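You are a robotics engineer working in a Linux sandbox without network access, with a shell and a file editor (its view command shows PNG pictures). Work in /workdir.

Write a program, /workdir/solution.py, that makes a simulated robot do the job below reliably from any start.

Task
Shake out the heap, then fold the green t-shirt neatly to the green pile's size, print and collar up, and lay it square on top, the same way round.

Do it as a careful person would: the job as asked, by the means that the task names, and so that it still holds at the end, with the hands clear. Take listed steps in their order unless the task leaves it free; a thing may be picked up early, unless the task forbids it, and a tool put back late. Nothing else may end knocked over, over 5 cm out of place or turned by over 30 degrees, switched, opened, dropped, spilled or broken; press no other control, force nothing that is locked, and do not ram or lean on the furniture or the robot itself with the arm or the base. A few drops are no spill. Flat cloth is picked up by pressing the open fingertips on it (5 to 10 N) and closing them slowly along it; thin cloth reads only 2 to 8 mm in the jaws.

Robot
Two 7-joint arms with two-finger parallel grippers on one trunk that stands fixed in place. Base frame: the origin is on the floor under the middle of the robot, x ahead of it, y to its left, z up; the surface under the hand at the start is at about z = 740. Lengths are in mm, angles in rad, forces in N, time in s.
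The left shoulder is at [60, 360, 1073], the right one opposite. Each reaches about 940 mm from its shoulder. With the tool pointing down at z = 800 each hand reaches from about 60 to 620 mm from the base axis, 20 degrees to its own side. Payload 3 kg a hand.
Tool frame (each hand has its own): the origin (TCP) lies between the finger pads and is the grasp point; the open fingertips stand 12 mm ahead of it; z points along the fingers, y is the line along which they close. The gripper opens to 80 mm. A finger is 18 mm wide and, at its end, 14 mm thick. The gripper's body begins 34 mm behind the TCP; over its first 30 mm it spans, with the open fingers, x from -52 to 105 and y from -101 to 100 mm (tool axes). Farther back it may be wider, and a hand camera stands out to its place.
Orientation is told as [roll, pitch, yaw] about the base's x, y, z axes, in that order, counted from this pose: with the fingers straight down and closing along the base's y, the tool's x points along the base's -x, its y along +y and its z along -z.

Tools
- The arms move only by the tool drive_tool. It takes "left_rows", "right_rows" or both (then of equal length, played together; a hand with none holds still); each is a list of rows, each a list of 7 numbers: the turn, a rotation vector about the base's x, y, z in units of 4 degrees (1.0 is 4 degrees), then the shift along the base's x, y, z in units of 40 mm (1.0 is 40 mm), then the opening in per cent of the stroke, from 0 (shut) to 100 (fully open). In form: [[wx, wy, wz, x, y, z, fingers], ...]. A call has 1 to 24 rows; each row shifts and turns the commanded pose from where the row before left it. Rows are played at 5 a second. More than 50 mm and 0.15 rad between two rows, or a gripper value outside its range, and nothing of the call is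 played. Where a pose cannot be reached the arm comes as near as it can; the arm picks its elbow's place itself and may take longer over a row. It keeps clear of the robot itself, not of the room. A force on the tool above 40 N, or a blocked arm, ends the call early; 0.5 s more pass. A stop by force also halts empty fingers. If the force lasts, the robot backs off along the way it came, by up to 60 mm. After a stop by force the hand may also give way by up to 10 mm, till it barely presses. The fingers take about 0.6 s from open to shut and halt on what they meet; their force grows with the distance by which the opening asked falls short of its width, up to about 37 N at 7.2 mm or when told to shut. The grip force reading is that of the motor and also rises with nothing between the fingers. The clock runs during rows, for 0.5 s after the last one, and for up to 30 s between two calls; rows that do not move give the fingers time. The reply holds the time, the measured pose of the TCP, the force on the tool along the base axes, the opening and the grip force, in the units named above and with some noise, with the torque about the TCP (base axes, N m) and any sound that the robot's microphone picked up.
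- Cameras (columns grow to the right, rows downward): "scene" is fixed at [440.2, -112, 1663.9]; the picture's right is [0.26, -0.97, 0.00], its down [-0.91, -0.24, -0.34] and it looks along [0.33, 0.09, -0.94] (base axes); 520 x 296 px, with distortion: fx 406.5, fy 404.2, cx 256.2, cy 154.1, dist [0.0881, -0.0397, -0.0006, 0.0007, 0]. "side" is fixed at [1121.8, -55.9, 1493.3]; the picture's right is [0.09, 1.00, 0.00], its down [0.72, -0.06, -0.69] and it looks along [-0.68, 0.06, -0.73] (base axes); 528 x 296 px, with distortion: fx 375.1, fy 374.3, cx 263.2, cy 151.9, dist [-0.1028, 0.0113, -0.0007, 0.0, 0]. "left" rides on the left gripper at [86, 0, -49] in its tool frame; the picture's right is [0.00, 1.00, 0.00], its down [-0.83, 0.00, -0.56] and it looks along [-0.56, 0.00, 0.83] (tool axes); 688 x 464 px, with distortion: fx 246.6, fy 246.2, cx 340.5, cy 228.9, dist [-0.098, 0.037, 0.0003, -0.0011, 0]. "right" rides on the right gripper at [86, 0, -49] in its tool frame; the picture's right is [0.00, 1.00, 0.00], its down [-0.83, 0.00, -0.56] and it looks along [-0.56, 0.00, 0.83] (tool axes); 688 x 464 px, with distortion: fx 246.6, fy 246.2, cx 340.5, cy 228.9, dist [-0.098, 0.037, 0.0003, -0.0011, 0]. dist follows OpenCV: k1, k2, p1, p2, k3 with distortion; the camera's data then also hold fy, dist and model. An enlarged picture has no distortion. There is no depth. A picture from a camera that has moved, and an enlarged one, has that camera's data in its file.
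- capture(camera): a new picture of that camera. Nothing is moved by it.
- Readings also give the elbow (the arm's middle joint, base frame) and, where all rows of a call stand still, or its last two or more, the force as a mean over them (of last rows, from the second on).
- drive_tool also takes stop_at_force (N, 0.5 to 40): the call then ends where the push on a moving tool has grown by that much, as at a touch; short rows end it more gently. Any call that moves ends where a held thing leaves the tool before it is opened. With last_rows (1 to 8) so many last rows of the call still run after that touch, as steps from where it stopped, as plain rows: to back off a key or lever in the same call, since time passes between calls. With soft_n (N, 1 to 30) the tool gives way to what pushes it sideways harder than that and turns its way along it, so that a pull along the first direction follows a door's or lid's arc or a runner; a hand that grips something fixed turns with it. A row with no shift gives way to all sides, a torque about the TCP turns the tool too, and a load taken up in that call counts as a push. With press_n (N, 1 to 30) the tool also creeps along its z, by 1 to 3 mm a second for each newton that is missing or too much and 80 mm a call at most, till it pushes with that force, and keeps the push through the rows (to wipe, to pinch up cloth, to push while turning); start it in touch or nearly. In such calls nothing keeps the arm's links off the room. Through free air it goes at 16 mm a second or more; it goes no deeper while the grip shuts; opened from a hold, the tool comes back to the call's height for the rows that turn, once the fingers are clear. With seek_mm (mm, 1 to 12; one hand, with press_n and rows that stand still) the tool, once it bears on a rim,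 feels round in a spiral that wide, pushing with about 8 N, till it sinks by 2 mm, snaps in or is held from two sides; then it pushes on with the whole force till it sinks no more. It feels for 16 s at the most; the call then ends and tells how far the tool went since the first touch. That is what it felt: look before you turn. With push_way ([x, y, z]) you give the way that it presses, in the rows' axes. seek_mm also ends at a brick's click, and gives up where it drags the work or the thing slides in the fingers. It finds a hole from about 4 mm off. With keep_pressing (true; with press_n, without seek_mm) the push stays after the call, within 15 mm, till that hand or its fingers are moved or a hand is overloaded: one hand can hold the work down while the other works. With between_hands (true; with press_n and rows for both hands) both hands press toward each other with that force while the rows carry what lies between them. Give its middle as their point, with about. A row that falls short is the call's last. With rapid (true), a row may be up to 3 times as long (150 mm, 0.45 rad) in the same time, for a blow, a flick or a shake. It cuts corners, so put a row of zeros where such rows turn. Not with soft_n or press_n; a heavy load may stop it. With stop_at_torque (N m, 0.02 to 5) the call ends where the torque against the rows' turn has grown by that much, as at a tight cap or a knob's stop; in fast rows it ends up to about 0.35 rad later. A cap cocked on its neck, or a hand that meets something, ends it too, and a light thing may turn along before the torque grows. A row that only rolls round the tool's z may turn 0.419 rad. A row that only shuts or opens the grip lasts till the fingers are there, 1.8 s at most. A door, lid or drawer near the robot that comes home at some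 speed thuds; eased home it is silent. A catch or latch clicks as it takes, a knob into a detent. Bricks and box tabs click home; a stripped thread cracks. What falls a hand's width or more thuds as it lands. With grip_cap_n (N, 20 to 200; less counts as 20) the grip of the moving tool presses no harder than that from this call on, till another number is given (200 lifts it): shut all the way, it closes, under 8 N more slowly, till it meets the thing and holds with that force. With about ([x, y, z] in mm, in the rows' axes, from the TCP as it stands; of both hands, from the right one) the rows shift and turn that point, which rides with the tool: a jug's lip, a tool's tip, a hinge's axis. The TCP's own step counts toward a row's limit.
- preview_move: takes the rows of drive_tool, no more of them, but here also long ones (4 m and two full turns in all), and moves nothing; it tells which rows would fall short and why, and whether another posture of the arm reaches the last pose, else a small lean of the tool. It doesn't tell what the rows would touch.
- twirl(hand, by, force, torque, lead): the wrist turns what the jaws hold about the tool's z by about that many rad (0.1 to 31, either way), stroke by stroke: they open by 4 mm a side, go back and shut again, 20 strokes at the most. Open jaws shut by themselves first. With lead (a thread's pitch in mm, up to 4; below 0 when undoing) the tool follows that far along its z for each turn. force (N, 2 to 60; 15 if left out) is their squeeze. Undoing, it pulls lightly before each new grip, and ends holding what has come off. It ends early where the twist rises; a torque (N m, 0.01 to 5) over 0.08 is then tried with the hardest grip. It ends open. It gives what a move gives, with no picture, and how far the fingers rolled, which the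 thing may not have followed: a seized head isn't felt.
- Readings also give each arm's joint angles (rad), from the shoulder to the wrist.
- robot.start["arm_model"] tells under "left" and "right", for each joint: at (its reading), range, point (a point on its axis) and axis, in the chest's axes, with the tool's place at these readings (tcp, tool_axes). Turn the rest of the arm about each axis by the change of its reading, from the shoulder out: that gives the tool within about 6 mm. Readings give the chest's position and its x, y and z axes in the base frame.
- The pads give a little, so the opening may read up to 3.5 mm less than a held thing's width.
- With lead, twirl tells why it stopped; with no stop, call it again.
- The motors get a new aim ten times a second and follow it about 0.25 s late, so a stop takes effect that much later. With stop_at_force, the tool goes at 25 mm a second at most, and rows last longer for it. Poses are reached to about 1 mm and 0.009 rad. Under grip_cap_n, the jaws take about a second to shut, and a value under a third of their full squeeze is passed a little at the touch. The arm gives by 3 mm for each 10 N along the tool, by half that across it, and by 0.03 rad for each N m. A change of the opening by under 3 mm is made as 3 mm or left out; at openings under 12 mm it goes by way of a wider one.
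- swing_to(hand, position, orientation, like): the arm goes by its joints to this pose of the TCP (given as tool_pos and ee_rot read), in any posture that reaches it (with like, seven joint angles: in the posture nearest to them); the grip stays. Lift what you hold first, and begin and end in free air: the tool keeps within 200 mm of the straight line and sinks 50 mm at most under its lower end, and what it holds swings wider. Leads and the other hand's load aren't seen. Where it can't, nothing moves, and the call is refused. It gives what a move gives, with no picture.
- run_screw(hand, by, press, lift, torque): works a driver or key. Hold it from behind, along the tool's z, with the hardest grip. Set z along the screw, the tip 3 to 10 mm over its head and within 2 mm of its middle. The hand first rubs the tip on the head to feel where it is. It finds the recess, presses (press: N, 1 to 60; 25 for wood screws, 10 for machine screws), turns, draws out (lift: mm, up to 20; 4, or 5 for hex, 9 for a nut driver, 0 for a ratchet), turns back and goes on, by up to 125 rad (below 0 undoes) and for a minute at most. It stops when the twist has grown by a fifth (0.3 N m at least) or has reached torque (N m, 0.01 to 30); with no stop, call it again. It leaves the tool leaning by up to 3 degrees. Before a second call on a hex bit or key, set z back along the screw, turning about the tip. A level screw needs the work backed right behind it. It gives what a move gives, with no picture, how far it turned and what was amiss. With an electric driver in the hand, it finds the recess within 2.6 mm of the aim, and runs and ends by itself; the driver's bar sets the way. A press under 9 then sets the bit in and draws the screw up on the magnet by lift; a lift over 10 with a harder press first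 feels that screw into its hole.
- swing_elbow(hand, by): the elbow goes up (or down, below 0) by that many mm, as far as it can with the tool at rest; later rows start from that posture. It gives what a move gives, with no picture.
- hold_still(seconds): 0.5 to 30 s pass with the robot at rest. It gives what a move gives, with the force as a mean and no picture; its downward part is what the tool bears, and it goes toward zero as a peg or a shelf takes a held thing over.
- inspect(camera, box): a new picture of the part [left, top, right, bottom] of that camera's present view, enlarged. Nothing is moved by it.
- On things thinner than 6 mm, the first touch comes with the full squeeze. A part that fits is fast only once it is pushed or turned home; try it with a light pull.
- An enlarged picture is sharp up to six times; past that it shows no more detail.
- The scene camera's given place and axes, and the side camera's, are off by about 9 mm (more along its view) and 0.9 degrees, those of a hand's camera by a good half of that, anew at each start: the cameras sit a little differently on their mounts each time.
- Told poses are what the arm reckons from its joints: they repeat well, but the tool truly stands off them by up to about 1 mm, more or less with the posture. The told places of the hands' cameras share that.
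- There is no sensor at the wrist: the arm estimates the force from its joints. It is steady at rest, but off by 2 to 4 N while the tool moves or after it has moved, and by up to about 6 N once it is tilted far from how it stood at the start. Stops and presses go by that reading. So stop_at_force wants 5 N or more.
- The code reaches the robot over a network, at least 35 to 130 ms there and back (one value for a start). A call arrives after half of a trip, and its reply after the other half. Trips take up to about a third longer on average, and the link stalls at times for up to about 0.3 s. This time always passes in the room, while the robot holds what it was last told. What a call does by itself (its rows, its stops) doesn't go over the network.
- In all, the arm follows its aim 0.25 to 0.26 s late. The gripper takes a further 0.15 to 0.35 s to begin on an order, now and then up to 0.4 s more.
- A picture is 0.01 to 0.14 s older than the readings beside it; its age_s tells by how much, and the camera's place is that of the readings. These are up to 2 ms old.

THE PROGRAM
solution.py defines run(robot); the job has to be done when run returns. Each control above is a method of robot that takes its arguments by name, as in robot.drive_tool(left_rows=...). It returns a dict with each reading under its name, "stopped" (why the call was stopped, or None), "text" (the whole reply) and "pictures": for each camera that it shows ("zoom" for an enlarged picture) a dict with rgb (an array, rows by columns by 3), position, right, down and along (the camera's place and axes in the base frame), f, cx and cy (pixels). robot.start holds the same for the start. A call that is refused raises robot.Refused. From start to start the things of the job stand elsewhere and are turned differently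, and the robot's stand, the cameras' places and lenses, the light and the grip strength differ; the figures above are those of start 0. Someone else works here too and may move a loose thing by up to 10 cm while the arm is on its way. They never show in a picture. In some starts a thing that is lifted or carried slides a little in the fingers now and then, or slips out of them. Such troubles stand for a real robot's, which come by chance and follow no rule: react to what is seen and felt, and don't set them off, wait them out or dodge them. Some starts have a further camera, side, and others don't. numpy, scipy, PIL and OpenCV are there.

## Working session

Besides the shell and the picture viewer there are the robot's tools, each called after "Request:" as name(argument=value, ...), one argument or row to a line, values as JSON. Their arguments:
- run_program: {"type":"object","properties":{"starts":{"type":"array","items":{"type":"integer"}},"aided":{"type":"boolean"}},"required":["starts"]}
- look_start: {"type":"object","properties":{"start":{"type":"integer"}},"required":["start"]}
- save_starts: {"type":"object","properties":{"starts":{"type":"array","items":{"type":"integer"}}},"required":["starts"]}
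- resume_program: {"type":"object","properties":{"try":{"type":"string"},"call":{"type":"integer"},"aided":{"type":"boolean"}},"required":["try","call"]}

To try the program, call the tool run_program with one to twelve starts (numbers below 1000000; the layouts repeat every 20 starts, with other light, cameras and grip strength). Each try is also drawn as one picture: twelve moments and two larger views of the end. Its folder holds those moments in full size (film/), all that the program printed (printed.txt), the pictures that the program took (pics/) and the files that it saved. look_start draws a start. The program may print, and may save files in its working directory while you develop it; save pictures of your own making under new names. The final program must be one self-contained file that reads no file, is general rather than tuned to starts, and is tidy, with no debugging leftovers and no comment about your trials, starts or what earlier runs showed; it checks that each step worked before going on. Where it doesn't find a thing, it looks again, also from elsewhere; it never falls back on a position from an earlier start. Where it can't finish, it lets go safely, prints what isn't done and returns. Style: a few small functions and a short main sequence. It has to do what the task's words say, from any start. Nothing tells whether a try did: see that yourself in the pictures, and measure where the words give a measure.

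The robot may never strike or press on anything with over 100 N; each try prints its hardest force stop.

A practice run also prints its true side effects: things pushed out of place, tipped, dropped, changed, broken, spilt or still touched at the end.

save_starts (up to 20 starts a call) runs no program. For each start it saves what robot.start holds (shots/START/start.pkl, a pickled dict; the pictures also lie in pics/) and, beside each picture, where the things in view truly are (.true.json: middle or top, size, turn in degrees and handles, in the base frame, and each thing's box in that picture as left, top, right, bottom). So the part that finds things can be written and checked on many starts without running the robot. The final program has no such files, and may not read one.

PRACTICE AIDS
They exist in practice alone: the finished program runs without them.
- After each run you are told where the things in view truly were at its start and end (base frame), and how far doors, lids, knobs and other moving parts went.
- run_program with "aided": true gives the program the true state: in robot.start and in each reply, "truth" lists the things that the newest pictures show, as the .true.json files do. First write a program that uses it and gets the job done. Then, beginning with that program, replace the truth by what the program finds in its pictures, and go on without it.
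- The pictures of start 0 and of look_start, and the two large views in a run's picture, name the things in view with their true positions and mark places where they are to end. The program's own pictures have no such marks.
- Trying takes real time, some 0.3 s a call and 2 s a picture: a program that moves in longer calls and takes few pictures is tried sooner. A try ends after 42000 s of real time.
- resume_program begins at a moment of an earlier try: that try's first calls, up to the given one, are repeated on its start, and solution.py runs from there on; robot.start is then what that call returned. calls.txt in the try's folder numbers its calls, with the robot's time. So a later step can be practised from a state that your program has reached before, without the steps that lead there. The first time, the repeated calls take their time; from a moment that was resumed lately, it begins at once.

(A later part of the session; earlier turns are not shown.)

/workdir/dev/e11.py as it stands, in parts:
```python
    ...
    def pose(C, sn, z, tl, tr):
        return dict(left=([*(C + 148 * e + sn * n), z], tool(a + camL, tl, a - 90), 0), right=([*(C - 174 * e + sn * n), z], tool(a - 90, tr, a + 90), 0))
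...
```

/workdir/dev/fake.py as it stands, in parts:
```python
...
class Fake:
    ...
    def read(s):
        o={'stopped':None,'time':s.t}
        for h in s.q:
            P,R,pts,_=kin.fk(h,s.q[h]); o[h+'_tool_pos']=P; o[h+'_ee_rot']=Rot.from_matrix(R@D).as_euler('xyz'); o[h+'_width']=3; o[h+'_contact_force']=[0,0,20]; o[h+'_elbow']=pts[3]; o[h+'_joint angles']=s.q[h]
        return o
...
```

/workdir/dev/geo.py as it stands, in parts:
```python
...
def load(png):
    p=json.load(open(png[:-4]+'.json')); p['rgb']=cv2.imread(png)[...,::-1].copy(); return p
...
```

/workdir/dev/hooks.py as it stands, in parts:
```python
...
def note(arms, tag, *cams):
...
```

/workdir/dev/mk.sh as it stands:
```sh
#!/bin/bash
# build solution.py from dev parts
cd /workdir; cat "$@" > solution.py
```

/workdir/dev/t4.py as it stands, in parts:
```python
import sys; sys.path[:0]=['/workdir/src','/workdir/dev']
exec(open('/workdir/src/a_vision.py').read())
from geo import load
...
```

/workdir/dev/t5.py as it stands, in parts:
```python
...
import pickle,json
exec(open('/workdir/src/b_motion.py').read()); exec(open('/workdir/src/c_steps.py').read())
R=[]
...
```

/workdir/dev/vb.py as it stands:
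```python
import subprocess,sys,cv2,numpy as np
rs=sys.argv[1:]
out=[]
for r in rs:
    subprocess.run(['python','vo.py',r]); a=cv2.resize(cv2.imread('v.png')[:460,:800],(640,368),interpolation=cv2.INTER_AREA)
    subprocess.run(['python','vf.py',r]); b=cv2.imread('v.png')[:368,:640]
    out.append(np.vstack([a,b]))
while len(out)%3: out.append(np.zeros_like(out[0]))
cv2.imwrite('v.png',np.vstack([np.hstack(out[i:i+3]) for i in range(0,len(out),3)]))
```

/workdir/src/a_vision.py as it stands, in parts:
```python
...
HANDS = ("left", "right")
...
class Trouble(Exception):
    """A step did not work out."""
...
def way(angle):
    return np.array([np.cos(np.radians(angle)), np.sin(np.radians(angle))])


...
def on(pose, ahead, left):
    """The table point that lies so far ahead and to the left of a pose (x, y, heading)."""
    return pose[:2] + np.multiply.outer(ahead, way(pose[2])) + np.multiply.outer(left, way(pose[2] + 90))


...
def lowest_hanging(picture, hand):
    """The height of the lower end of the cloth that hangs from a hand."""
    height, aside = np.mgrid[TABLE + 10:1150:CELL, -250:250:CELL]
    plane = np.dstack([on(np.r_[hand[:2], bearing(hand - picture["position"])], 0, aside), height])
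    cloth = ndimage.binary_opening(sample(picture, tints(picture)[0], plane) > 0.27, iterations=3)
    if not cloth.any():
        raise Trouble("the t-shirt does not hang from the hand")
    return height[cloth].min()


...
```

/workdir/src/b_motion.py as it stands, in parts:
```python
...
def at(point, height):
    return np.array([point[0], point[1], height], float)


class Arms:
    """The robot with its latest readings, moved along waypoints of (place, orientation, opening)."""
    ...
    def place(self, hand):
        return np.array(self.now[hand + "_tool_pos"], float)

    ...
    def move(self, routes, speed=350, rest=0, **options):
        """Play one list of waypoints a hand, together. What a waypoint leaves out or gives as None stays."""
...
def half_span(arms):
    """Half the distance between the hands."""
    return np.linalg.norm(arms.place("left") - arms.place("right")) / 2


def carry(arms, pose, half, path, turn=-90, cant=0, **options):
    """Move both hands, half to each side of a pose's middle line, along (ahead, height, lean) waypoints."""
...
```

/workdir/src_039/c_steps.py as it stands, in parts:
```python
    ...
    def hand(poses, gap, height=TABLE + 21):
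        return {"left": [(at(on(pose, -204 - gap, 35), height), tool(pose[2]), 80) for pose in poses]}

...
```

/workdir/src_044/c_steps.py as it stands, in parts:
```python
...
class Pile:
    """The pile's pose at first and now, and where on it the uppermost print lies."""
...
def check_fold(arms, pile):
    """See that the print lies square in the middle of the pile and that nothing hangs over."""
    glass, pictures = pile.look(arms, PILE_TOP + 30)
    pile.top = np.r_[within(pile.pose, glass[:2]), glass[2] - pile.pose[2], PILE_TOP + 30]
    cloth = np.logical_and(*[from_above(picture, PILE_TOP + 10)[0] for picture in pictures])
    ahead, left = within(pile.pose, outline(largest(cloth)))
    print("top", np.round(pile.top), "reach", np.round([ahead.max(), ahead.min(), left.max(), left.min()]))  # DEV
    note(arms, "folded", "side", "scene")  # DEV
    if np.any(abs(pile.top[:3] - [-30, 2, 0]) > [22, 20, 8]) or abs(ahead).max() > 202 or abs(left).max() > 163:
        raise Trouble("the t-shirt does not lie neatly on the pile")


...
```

View /workdir/dev/v.png

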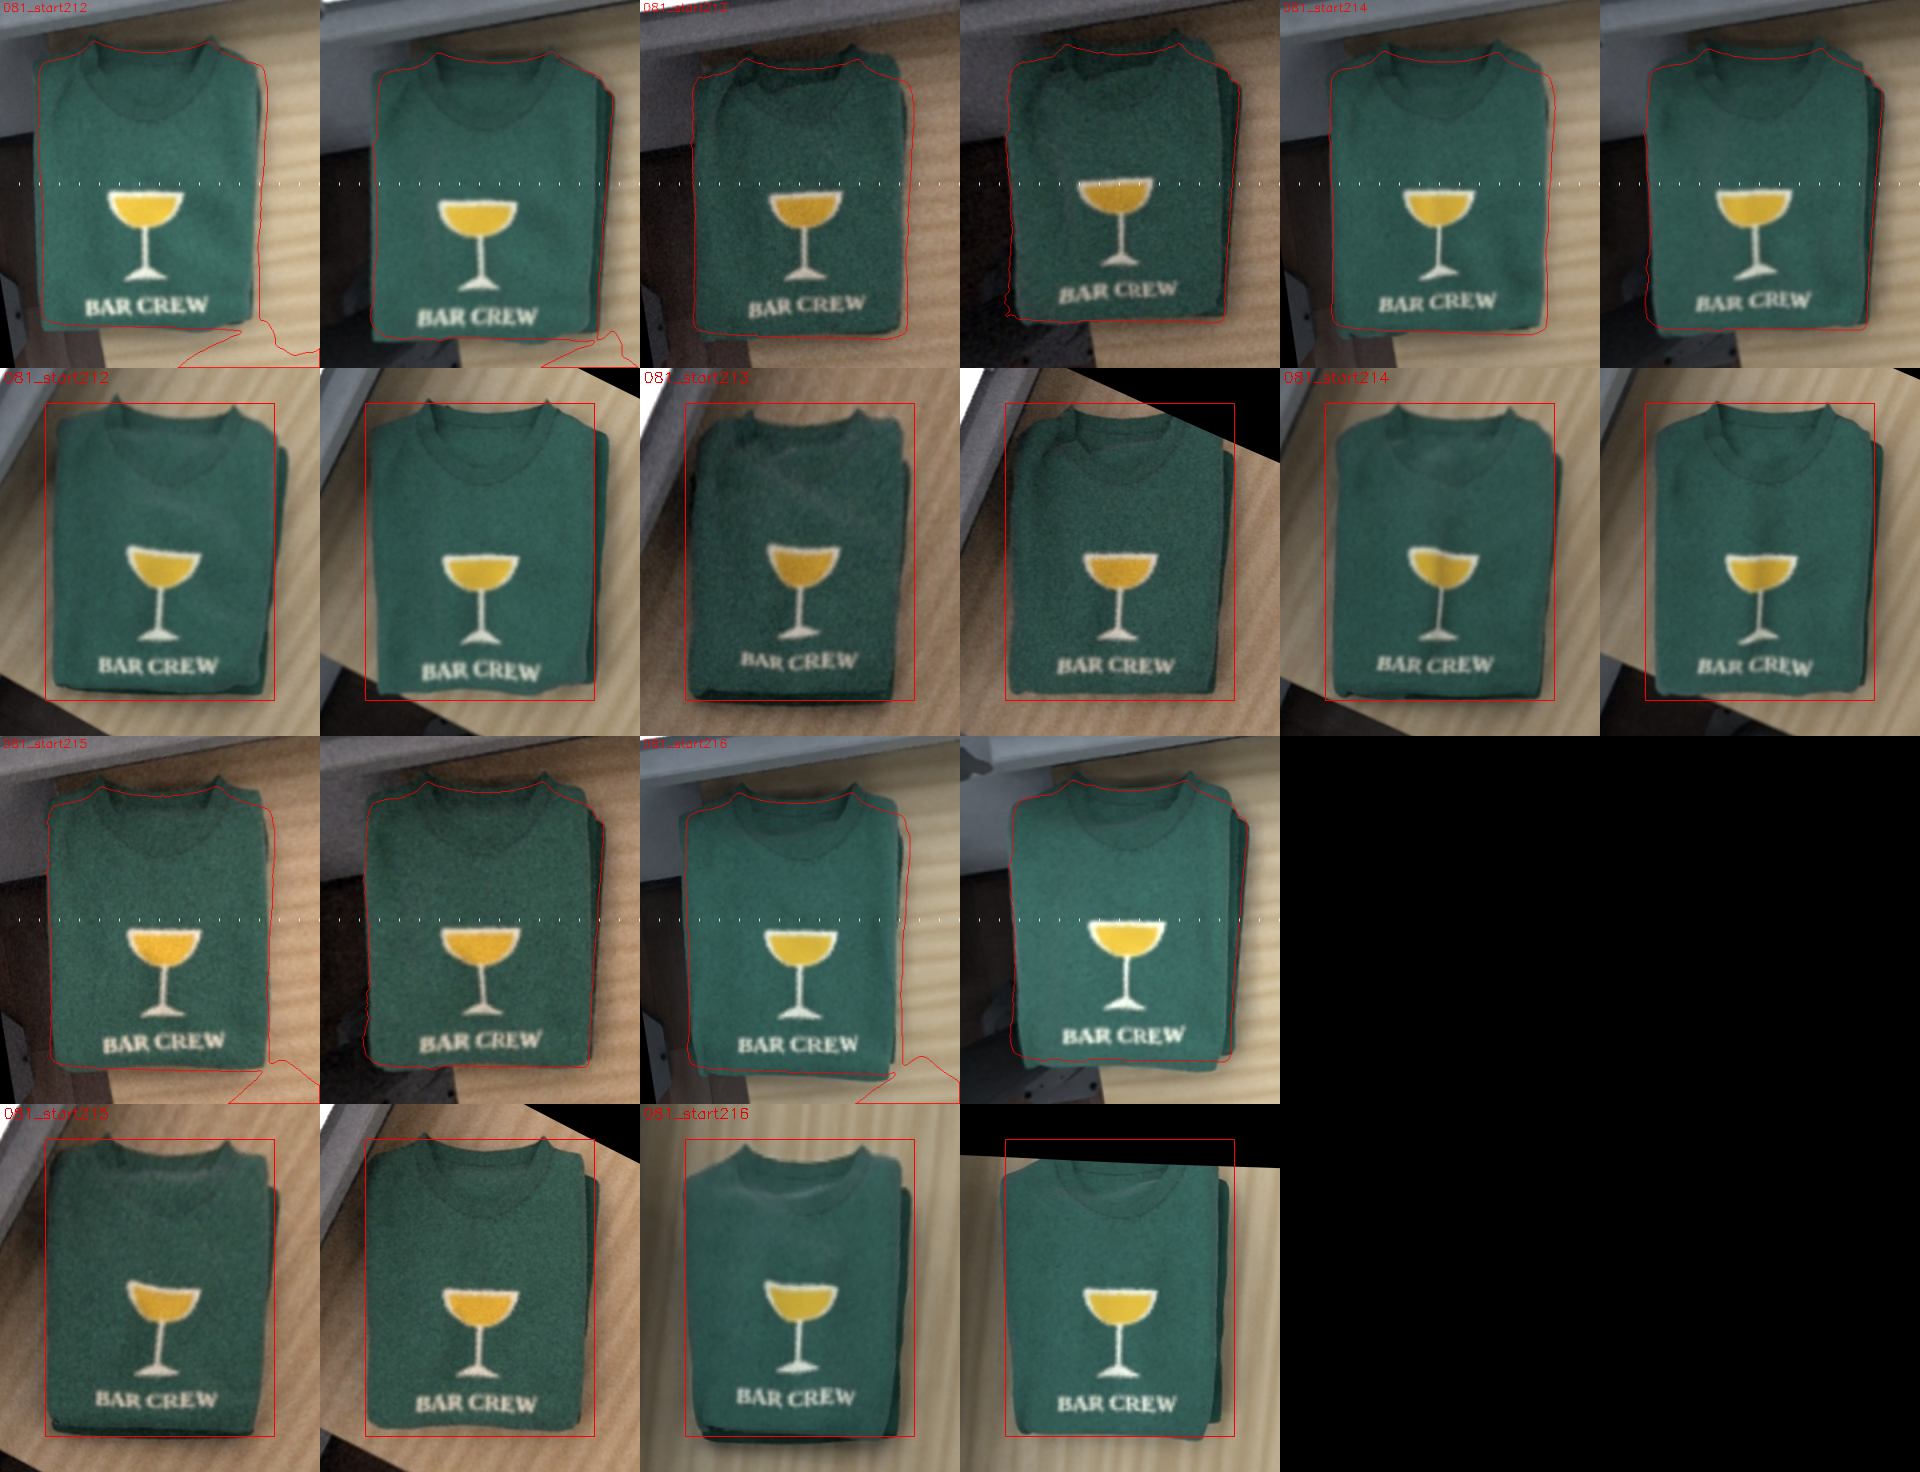

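```bash
cd /workdir && diff solution.py runs/081_start212/solution.py && echo same build
```

```text
same build
```

Request:
run_program(
  starts=[217,218,219,222,224],
)

```text
start 217: the program ran to its end; ended at 377 s after 189 calls; force stops 0; side effects: none; picture: runs/082_start217/film.png
truly, at the start (base frame, mm): green t-shirt middle [682.0, -187.0, 784.0], its own corners (two of the hem, then the upper outer ends) [[588.0, -195.0, 743.0], [692.0, -169.0, 742.0], [601.0, -313.0, 752.0], [613.0, -128.0, 741.0]], the middle of its top edge [791.0, -219.0, 744.0], 12% lying open
truly, at the end (base frame, mm): green t-shirt middle [649.0, -176.0, 775.0], its own corners (two of the hem, then the upper outer ends) [[634.0, -139.0, 741.0], [572.0, -108.0, 741.0], [592.0, -129.0, 741.0], [659.0, -45.0, 746.0]], the middle of its top edge [671.0, -196.0, 742.0], 13% lying open
fold: the t-shirt does not lie neatly on the pile
fold: the t-shirt does not hang from the hand
fold: the t-shirt does not hang from the hand
fold: the t-shirt does not hang from the hand
Not done: the t-shirt does not lie neatly folded on the pile.

start 218: the program ran to its end; ended at 302 s after 150 calls; force stops 0; side effects: none; picture: runs/082_start218/film.png
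truly, at the start (base frame, mm): green t-shirt middle [698.0, -233.0, 784.0], its own corners (two of the hem, then the upper outer ends) [[792.0, -225.0, 743.0], [688.0, -251.0, 742.0], [779.0, -108.0, 752.0], [767.0, -292.0, 741.0]], the middle of its top edge [589.0, -201.0, 744.0], 12% lying open; folded green t-shirt middle [784.0, 341.0, 769.0], turned -97.0 degrees; folded green t-shirt middle [787.0, 329.0, 749.0], turned -100.0 degrees
truly, at the end (base frame, mm): green t-shirt middle [764.0, 354.0, 791.0], its own corners (two of the hem, then the upper outer ends) [[913.0, 392.0, 781.0], [886.0, 339.0, 781.0], [797.0, 405.0, 780.0], [834.0, 330.0, 788.0]], the middle of its top edge [951.0, 354.0, 781.0], 28% lying open

start 219: the program ran to its end; ended at 286 s after 149 calls; force stops 0; side effects: none; picture: runs/082_start219/film.png
truly, at the start (base frame, mm): green t-shirt middle [698.0, -233.0, 784.0], its own corners (two of the hem, then the upper outer ends) [[792.0, -225.0, 743.0], [688.0, -251.0, 742.0], [779.0, -108.0, 752.0], [767.0, -292.0, 741.0]], the middle of its top edge [589.0, -201.0, 744.0], 12% lying open; folded green t-shirt middle [710.0, 288.0, 769.0], turned -89.0 degrees; folded green t-shirt middle [716.0, 281.0, 749.0], turned -92.0 degrees
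truly, at the end (base frame, mm): green t-shirt middle [694.0, 300.0, 792.0], its own corners (two of the hem, then the upper outer ends) [[822.0, 344.0, 781.0], [815.0, 301.0, 783.0], [737.0, 343.0, 780.0], [773.0, 257.0, 789.0]], the middle of its top edge [876.0, 333.0, 781.0], 26% lying open

start 222: the program ran to its end; ended at 302 s after 162 calls; force stops 0; side effects: none; picture: runs/082_start222/film.png
truly, at the start (base frame, mm): green t-shirt middle [698.0, -233.0, 784.0], its own corners (two of the hem, then the upper outer ends) [[792.0, -225.0, 743.0], [688.0, -251.0, 742.0], [779.0, -108.0, 752.0], [767.0, -292.0, 741.0]], the middle of its top edge [589.0, -201.0, 744.0], 12% lying open; folded green t-shirt middle [768.0, 250.0, 769.0], turned -72.0 degrees; folded green t-shirt middle [772.0, 243.0, 749.0], turned -75.0 degrees
truly, at the end (base frame, mm): green t-shirt middle [746.0, 251.0, 791.0], its own corners (two of the hem, then the upper outer ends) [[858.0, 331.0, 781.0], [875.0, 288.0, 781.0], [756.0, 309.0, 780.0], [832.0, 238.0, 789.0]], the middle of its top edge [914.0, 332.0, 781.0], 28% lying open

start 224: the program ran to its end; ended at 305 s after 164 calls; force stops 0; side effects: none; picture: runs/082_start224/film.png
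truly, at the start (base frame, mm): green t-shirt middle [682.0, -188.0, 784.0], its own corners (two of the hem, then the upper outer ends) [[588.0, -195.0, 743.0], [692.0, -169.0, 742.0], [601.0, -313.0, 752.0], [613.0, -128.0, 741.0]], the middle of its top edge [791.0, -219.0, 744.0], 12% lying open; folded green t-shirt middle [788.0, 292.0, 769.0], turned -103.0 degrees; folded green t-shirt middle [789.0, 286.0, 749.0], turned -105.0 degrees
truly, at the end (base frame, mm): green t-shirt middle [778.0, 307.0, 791.0], its own corners (two of the hem, then the upper outer ends) [[919.0, 345.0, 781.0], [904.0, 293.0, 782.0], [825.0, 356.0, 780.0], [836.0, 253.0, 791.0]], the middle of its top edge [965.0, 317.0, 781.0], 28% lying open
```

```bash
cd /workdir/dev && cat ../runs/082*/printed.txt | head; python me.py 082; python vb.py $(cd ../runs; ls -d 082*)
```

```text
fold: the t-shirt does not lie neatly on the pile
fold: the t-shirt does not hang from the hand
fold: the t-shirt does not hang from the hand
fold: the t-shirt does not hang from the hand
Not done: the t-shirt does not lie neatly folded on the pile.
082_start217 ERR Trouble('the print does not show')
082_start218  pile [589 323  81] top [-39   4   0] bare [ 169  148  148 -183 -185  142 -148] fold [ 183  165  154 -188 -196  147 -143] halved [ 217 -141 -143 -144  137   12]
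082_start219  pile [594 324  76] top [-30  10   5] bare [ 169  149  148 -184 -186  142 -148] fold [ 187  168  163 -184 -177  147 -143] halved [ 217 -146 -146 -146  137   12]
082_start222  pile [582 315  82] top [-30   6   2] bare [ 165  145  145 -181 -182  140 -147] fold [ 181  164  155 -185 -183  143 -142] halved [ 219 -147 -144 -146  140   13]
082_start224  pile [583 314  82] top [-32   4   3] bare [ 166  145  145 -182 -203  140 -147] fold [ 181  163  160 -185 -180  146 -143] halved [ 218 -142 -144 -145  138   12]
```

View /workdir/dev/v.png

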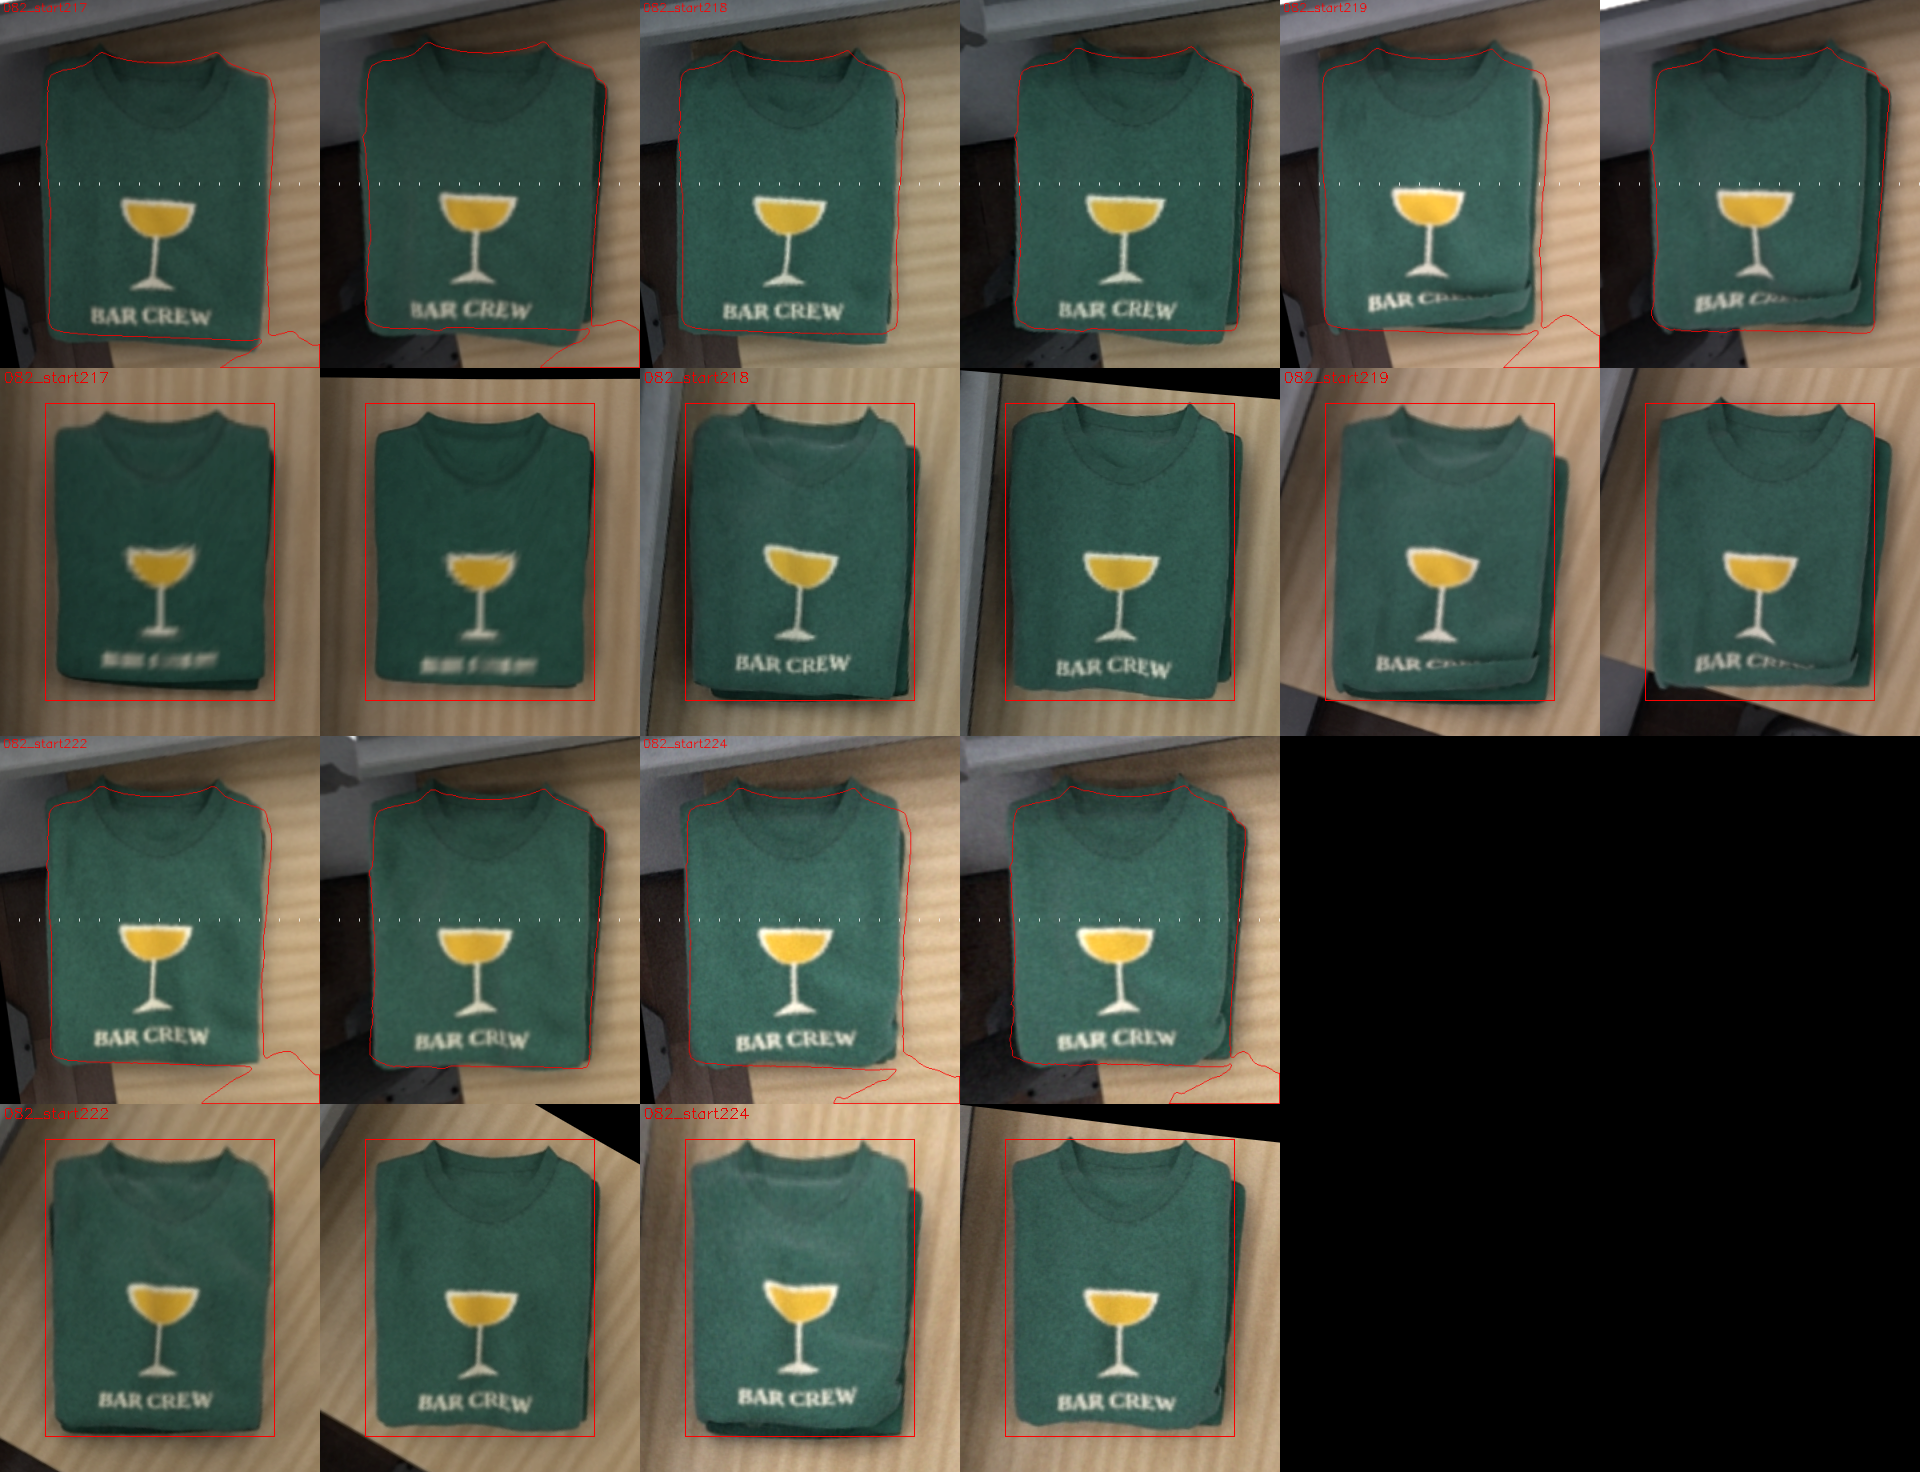

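```bash
cd /workdir; for s in 217 219 224 218; do echo; echo $s $(ls runs/082_start$s/pics | grep -c side); grep capture runs/082_start$s/calls.txt | awk '{printf "%s ", $1}'; done; echo; ls runs/082_start217/pics | grep png | tr '\n' ' '; cd dev; python - <<'EOF'
import cv2,glob,numpy as np
fs=sorted(glob.glob('../runs/082_start217/pics/*.png'))[-9:-3]
ims=[]
for f in fs:
    im=cv2.resize(cv2.imread(f),(516,348)); cv2.putText(im,f[-14:],(5,18),0,.6,(0,0,255),2); ims.append(im)
cv2.imwrite('v.png',np.uint8(np.clip(1.3*np.vstack([np.hstack(ims[:3]),np.hstack(ims[3:])]),0,255)))
EOF
```

```text
217 2
2 4 18 20 23 25 27 36 38 41 52 56 58 74 76 89 91 94 96 115 117 123 134 143 153 159 168 170 186 188 
219 2
2 4 17 19 22 24 26 35 37 40 52 56 58 73 75 88 90 93 95 115 117 120 122 135 137 146 148 
224 2
2 4 18 20 32 34 37 39 41 49 51 54 66 70 72 88 90 104 106 109 111 131 133 136 138 150 152 161 163 
218 2
2 4 18 20 23 25 27 36 38 41 53 57 59 74 76 90 92 95 97 117 119 122 124 136 138 147 149 
000_left.png 000_right.png 000_scene.png 000_side.png 002_left.png 004_left.png 024_left.png 026_left.png 030_right.png 032_right.png 034_left.png 046_left.png 048_left.png 052_left.png 066_left.png 071_right.png 074_right.png 094_right.png 097_right.png 113_left.png 115_left.png 118_right.png 121_right.png 144_left.png 146_left.png 153_right.png 165_left.png 176_right.png 187_left.png 194_left.png 204_left.png 206_left.png 224_left.png 226_left.png 
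```

View /workdir/dev/v.png

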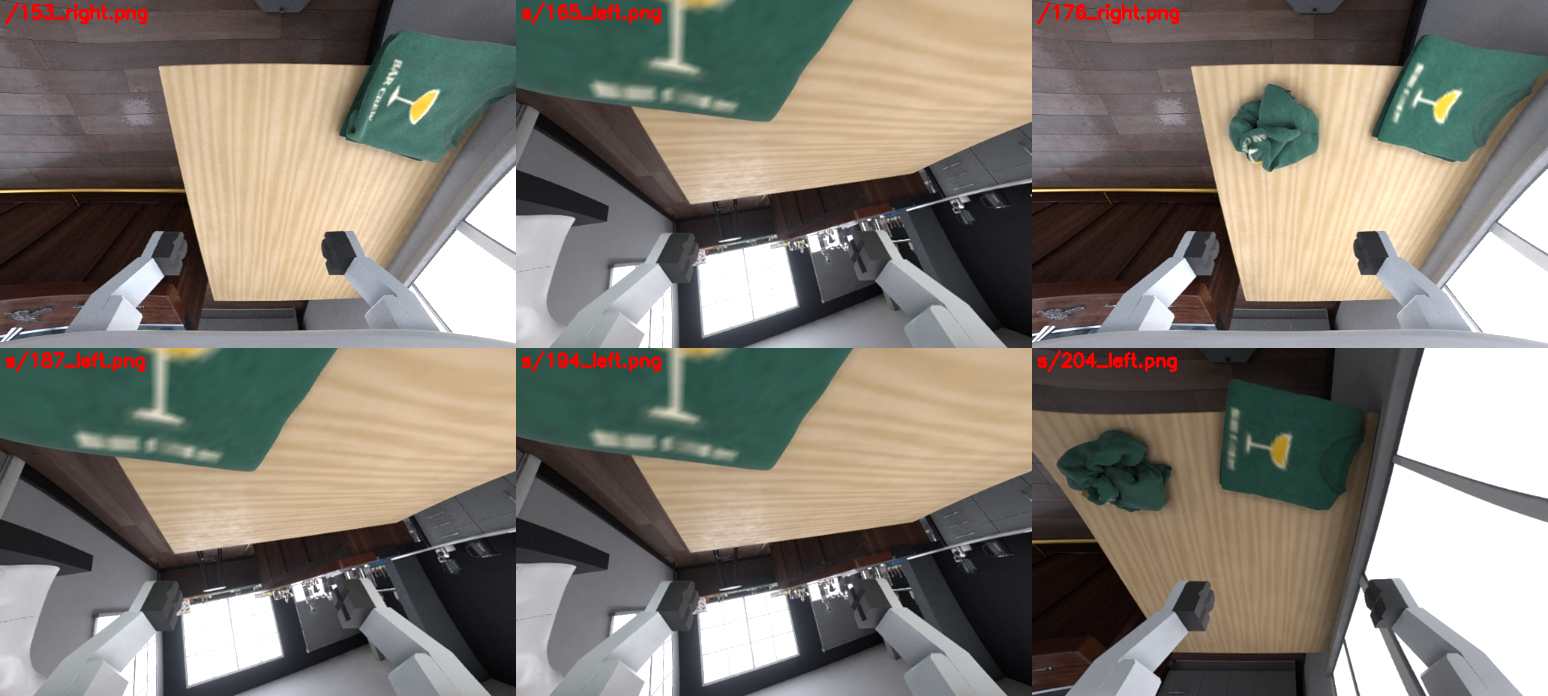

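```bash
cd /workdir && sed -n 118,136p runs/082_start219/calls.txt; python - <<'EOF'
p='src/a_vision.py'; s=open(p).read()
a='''    """The height of the lower end of the cloth that hangs from a hand."""'''
b='''    """The height of the lower end of the cloth that hangs from a hand, or the view's limit if it ends above that."""'''
assert a in s; s=s.replace(a,b)
a='''    if not cloth.any():
        raise Trouble("the t-shirt does not hang from the hand")
    return height[cloth].min()
'''
assert a in s; s=s.replace(a,"    return height[cloth].min(initial=height.max())\n")
open(p,'w').write(s)
p='src/c_steps.py'; s=open(p).read()
a="abs(ahead).max() > 202 or abs(left).max() > 163"
assert a in s; s=s.replace(a,"abs(ahead).max() > 208 or abs(left).max() > 165")
open(p,'w').write(s)
EOF
cd dev; python vh.py 082_start219 082_start224 082_start218 081_start213
```

```text
118 231.9 s drive_tool
119 233.1 s drive_tool
120 233.2 s capture
121 235.7 s drive_tool
122 235.8 s capture
123 238.1 s drive_tool
124 242.2 s drive_tool
125 245.4 s drive_tool
126 247.1 s drive_tool
127 249.7 s drive_tool
128 251.4 s drive_tool
129 252.4 s drive_tool
130 254.2 s drive_tool
131 258.5 s drive_tool
132 259.3 s drive_tool
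133 260.3 s drive_tool
134 262.4 s drive_tool
135 262.5 s capture
136 265.1 s drive_tool
```

View /workdir/dev/v.png

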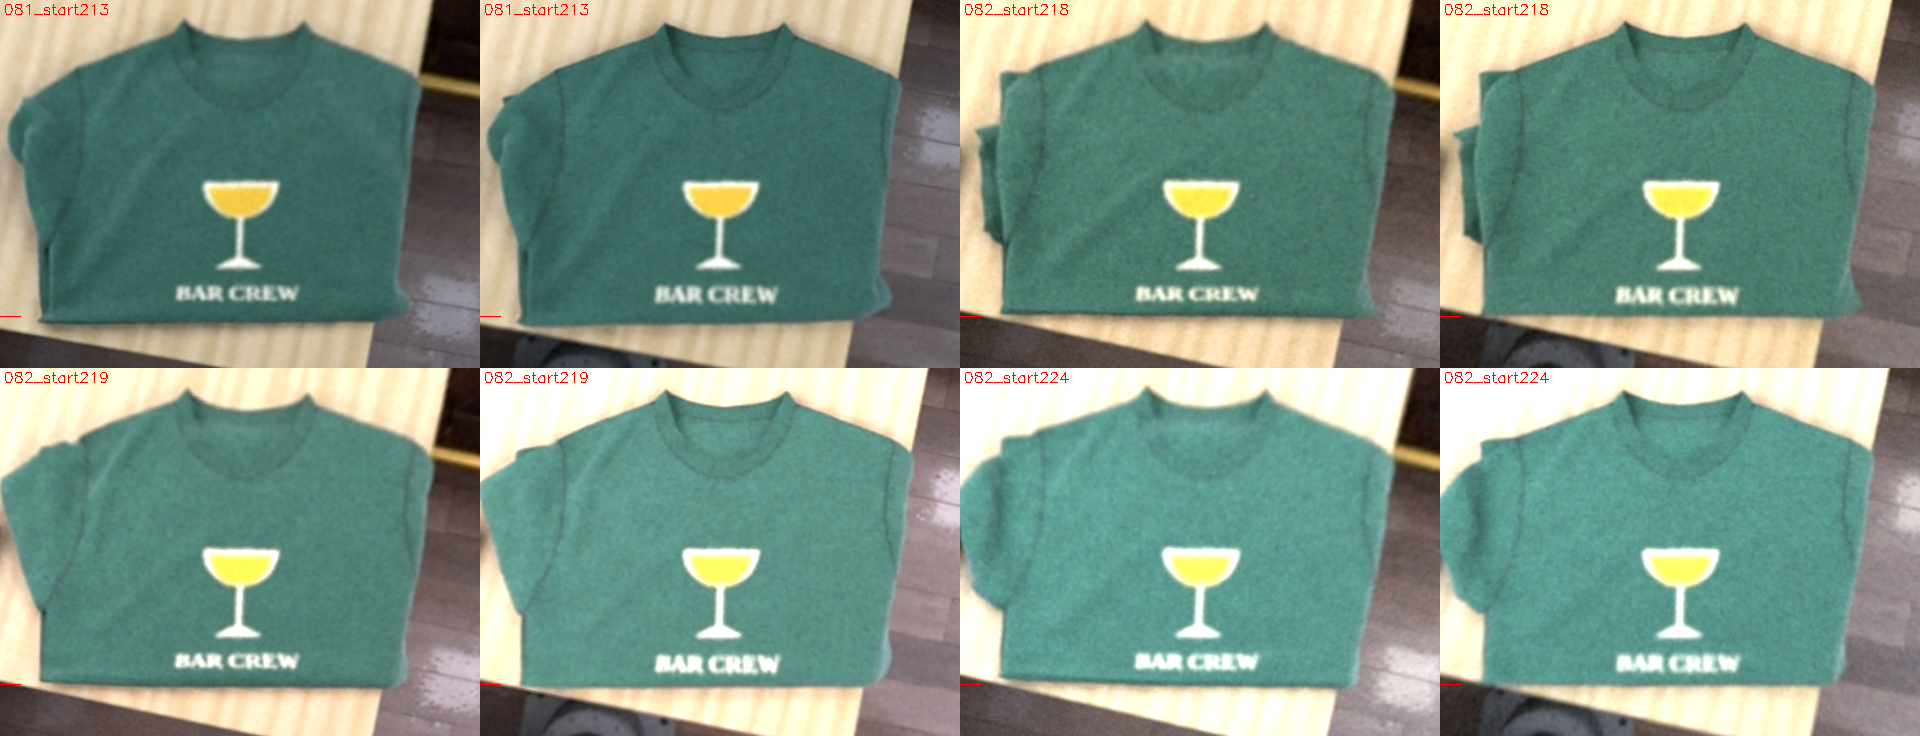

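```bash
cd /workdir && sed -n 95,115p runs/082_start219/calls.txt | tr '\n' ';'; echo; sed -n 95,115p runs/082_start217/calls.txt | tr '\n' ';'; python - <<'EOF'
import json
for s in (219,217,224):
  for c in ('side','scene'):
    d=json.load(open(f'/workdir/runs/082_start{s}/pics/000_{c}.json')); print(s,c,d.get('position'),d.get('along'))
EOF
```

```text
95 180.2 s capture;96 182.7 s drive_tool;97 186.1 s drive_tool;98 188.5 s drive_tool;99 189.6 s drive_tool;100 190.7 s drive_tool;101 196.3 s drive_tool;102 198.4 s drive_tool;103 202.2 s drive_tool;104 205.1 s drive_tool;105 208.5 s drive_tool;106 214.0 s drive_tool;107 215.4 s drive_tool;108 217.5 s drive_tool;109 219.9 s drive_tool;110 221.0 s drive_tool;111 222.2 s drive_tool;112 223.3 s drive_tool;113 224.7 s drive_tool;114 226.8 s drive_tool;115 226.9 s capture;
95 179.4 s drive_tool;96 179.5 s capture;97 181.8 s drive_tool;98 185.4 s drive_tool;99 187.7 s drive_tool;100 188.9 s drive_tool;101 190.0 s drive_tool;102 195.6 s drive_tool;103 197.7 s drive_tool;104 201.0 s drive_tool;105 203.8 s drive_tool;106 207.0 s drive_tool;107 212.6 s drive_tool;108 214.3 s drive_tool;109 216.6 s drive_tool;110 219.7 s drive_tool;111 220.8 s drive_tool;112 221.9 s drive_tool;113 223.3 s drive_tool;114 225.2 s drive_tool;115 225.3 s capture;219 side [1193.4, -261.5, 1337.7] [-0.7875, 0.2661, -0.556]
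219 scene [565.8, -235.8, 1652.0] [0.0557, 0.2499, -0.9667]
217 side [1064.2, -669.5, 1733.5] [-0.4421, 0.5678, -0.6944]
217 scene [900.7, 35.4, 1652.6] [-0.3578, -0.1696, -0.9183]
224 side [1156.8, -299.0, 1340.5] [-0.7479, 0.351, -0.5634]
224 scene [803.8, 76.4, 1645.2] [-0.3129, -0.1963, -0.9293]
```

```bash
cd /workdir && cat > dev/r2.py <<'EOF'


def run(robot):
    arms, pile = Arms(robot), Pile()
    pile.pose = pile.home = np.array([594, 324, 76.0]); below = 167.5
    half = half_span(arms) + 2
    first, last = (np.r_[on(pile.pose, half - below - back, 0), pile.pose[2] - 90] for back in (12, 2))
    arms.move({hand: [(arms.place(hand) + [-40, 0, 300],)] for hand in HANDS}, speed=250)
    note(arms, "lift", "side")
    carry(arms, first, half, [(-70, 1290, 0)], 90, 20, speed=250, rest=2)
    note(arms, "over", "side")
    for w in [[(-60, 1275, 0), (-15, 1165, 5)], [(45, 1143, 10)], [(105, 1122, 14)], [(180, 1066, 20)]]:
        carry(arms, first, half, w, 90, 20, speed=180)
        note(arms, "w", "side")
    for w in [[(95, 1000, 15)], [(0, 911, 7)], [(-96, 822, 0), (-120, 806, -4)]]:
        carry(arms, last, half, w, 90, 15, speed=180)
        note(arms, "w", "side")
    print(" " * 2200)
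EOF
bash dev/mk.sh src/a_vision.py src/b_motion.py src/c_steps.py dev/hooks.py dev/r2.py
cat > dev/vq.py <<'EOF'
"""Last n side pictures of a try."""
import cv2,glob,numpy as np,sys
r,n=sys.argv[1],int(sys.argv[2]); cam=sys.argv[3] if len(sys.argv)>3 else 'side'
fs=sorted(glob.glob(f'../runs/{r}*/pics/*_{cam}.png'))[-n:]
ims=[cv2.resize(cv2.imread(f),None,fx=1.2,fy=1.2,interpolation=cv2.INTER_CUBIC) for f in fs]
while len(ims)%3: ims.append(ims[0]*0)
cv2.imwrite('v.png',np.uint8(np.clip(1.25*np.vstack([np.hstack(ims[i:i+3]) for i in range(0,len(ims),3)]),0,255)))
EOF
```

```text
(no output)
```

Request:
resume_program(
  try="082_start219",
  call=101,
)

```text
start 219: the program ran to its end; ended at 214 s after 18 calls; force stops 0; side effects: staff pile was pushed out of place; staff tee is still touched; picture: runs/083_start219/film.png
truly, at the start (base frame, mm): green t-shirt middle [698.0, -233.0, 784.0], its own corners (two of the hem, then the upper outer ends) [[792.0, -225.0, 743.0], [688.0, -251.0, 742.0], [779.0, -108.0, 752.0], [767.0, -292.0, 741.0]], the middle of its top edge [589.0, -201.0, 744.0], 12% lying open; folded green t-shirt middle [710.0, 288.0, 769.0], turned -89.0 degrees; folded green t-shirt middle [716.0, 281.0, 749.0], turned -92.0 degrees
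truly, at the end (base frame, mm): green t-shirt middle [585.0, 308.0, 792.0], its own corners (two of the hem, then the upper outer ends) [[602.0, 443.0, 781.0], [655.0, 413.0, 783.0], [556.0, 369.0, 780.0], [636.0, 365.0, 795.0]], the middle of its top edge [637.0, 487.0, 781.0], 27% lying open; folded green t-shirt middle [594.0, 319.0, 769.0], turned -14.0 degrees; folded green t-shirt middle [598.0, 320.0, 749.0], turned -17.0 degrees; green pourer middle [610.0, 397.0, 456.0], turned -60.0 degrees; yellow pourer middle [610.0, 339.0, 456.0], turned 70.0 degrees; purple pourer middle [610.0, 223.0, 456.0], turned 130.0 degrees; red pourer middle [610.0, 281.0, 456.0], turned -160.0 degrees; pourer block middle [610.0, 310.0, 428.0], turned 0.0 degrees
lift t=198.4 w 6.7 3.6 el 222
over t=202.2 w 6.3 3.4 el 371
w t=203.8 w 6.3 3.4 el 366
w t=204.9 w 6.3 3.4 el 358
w t=206.6 w 6.3 3.4 el 349
w t=208.3 w 6.3 3.4 el 337
w t=210.4 w 6.3 3.4 el 352
w t=212.2 w 6.3 3.4 el 358
w t=214.0 w 6.3 3.4 el 360
```

```bash
cd /workdir/dev; python vq.py 083 9
```

```text
(no output)
```

View /workdir/dev/v.png

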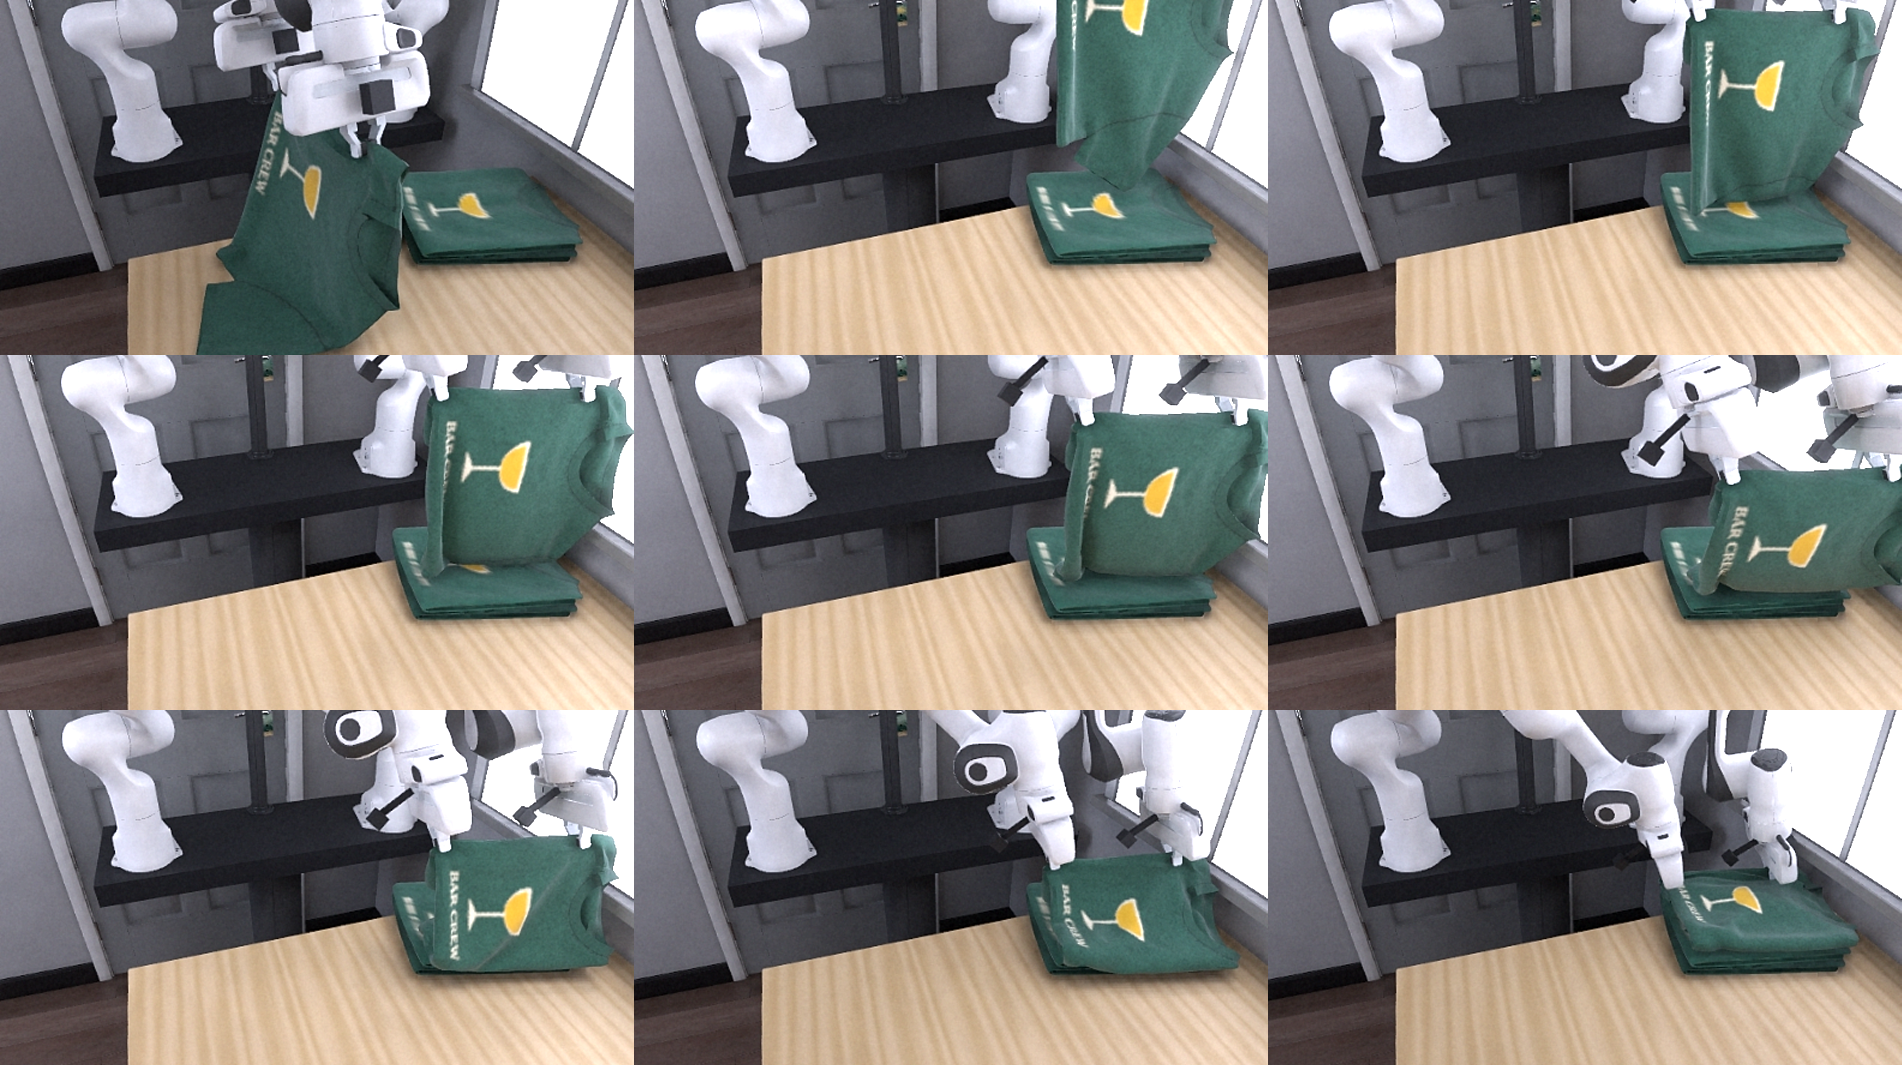

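```bash
cd /workdir && cat > dev/r2.py <<'EOF'


def run(robot):
    arms, pile = Arms(robot), Pile()
    pile.pose = pile.home = np.array([594, 324, 76.0]); below = 167.5
    half = half_span(arms) + 2
    first, last = (np.r_[on(pile.pose, half - below - back, 0), pile.pose[2] - 90] for back in (12, 2))
    arms.move({hand: [(arms.place(hand) + [-40, 0, 300],)] for hand in HANDS}, speed=250)
    carry(arms, first, half, [(-70, 1290, 0)], 90, 20, speed=250, rest=2)
    base = {h: arms.place(h) for h in HANDS}
    along = at(way(76), 0)
    for stretch, tilt in [(0, 0), (5, 0), (10, 0), (5, 8), (5, 16), (5, 26), (0, 16), (5, -10), (0, 0)]:
        arms.move({h: [(base[h] + s * (stretch * along + [0, 0, tilt]),)] for h, s in zip(HANDS, (1, -1))}, speed=100, rest=4)
        print(stretch, tilt, arms.now["left_contact_force"], arms.now["right_contact_force"])
        note(arms, "v", "side")
    print(" " * 2200)
EOF
bash dev/mk.sh src/a_vision.py src/b_motion.py src/c_steps.py dev/hooks.py dev/r2.py
```

```text
(no output)
```

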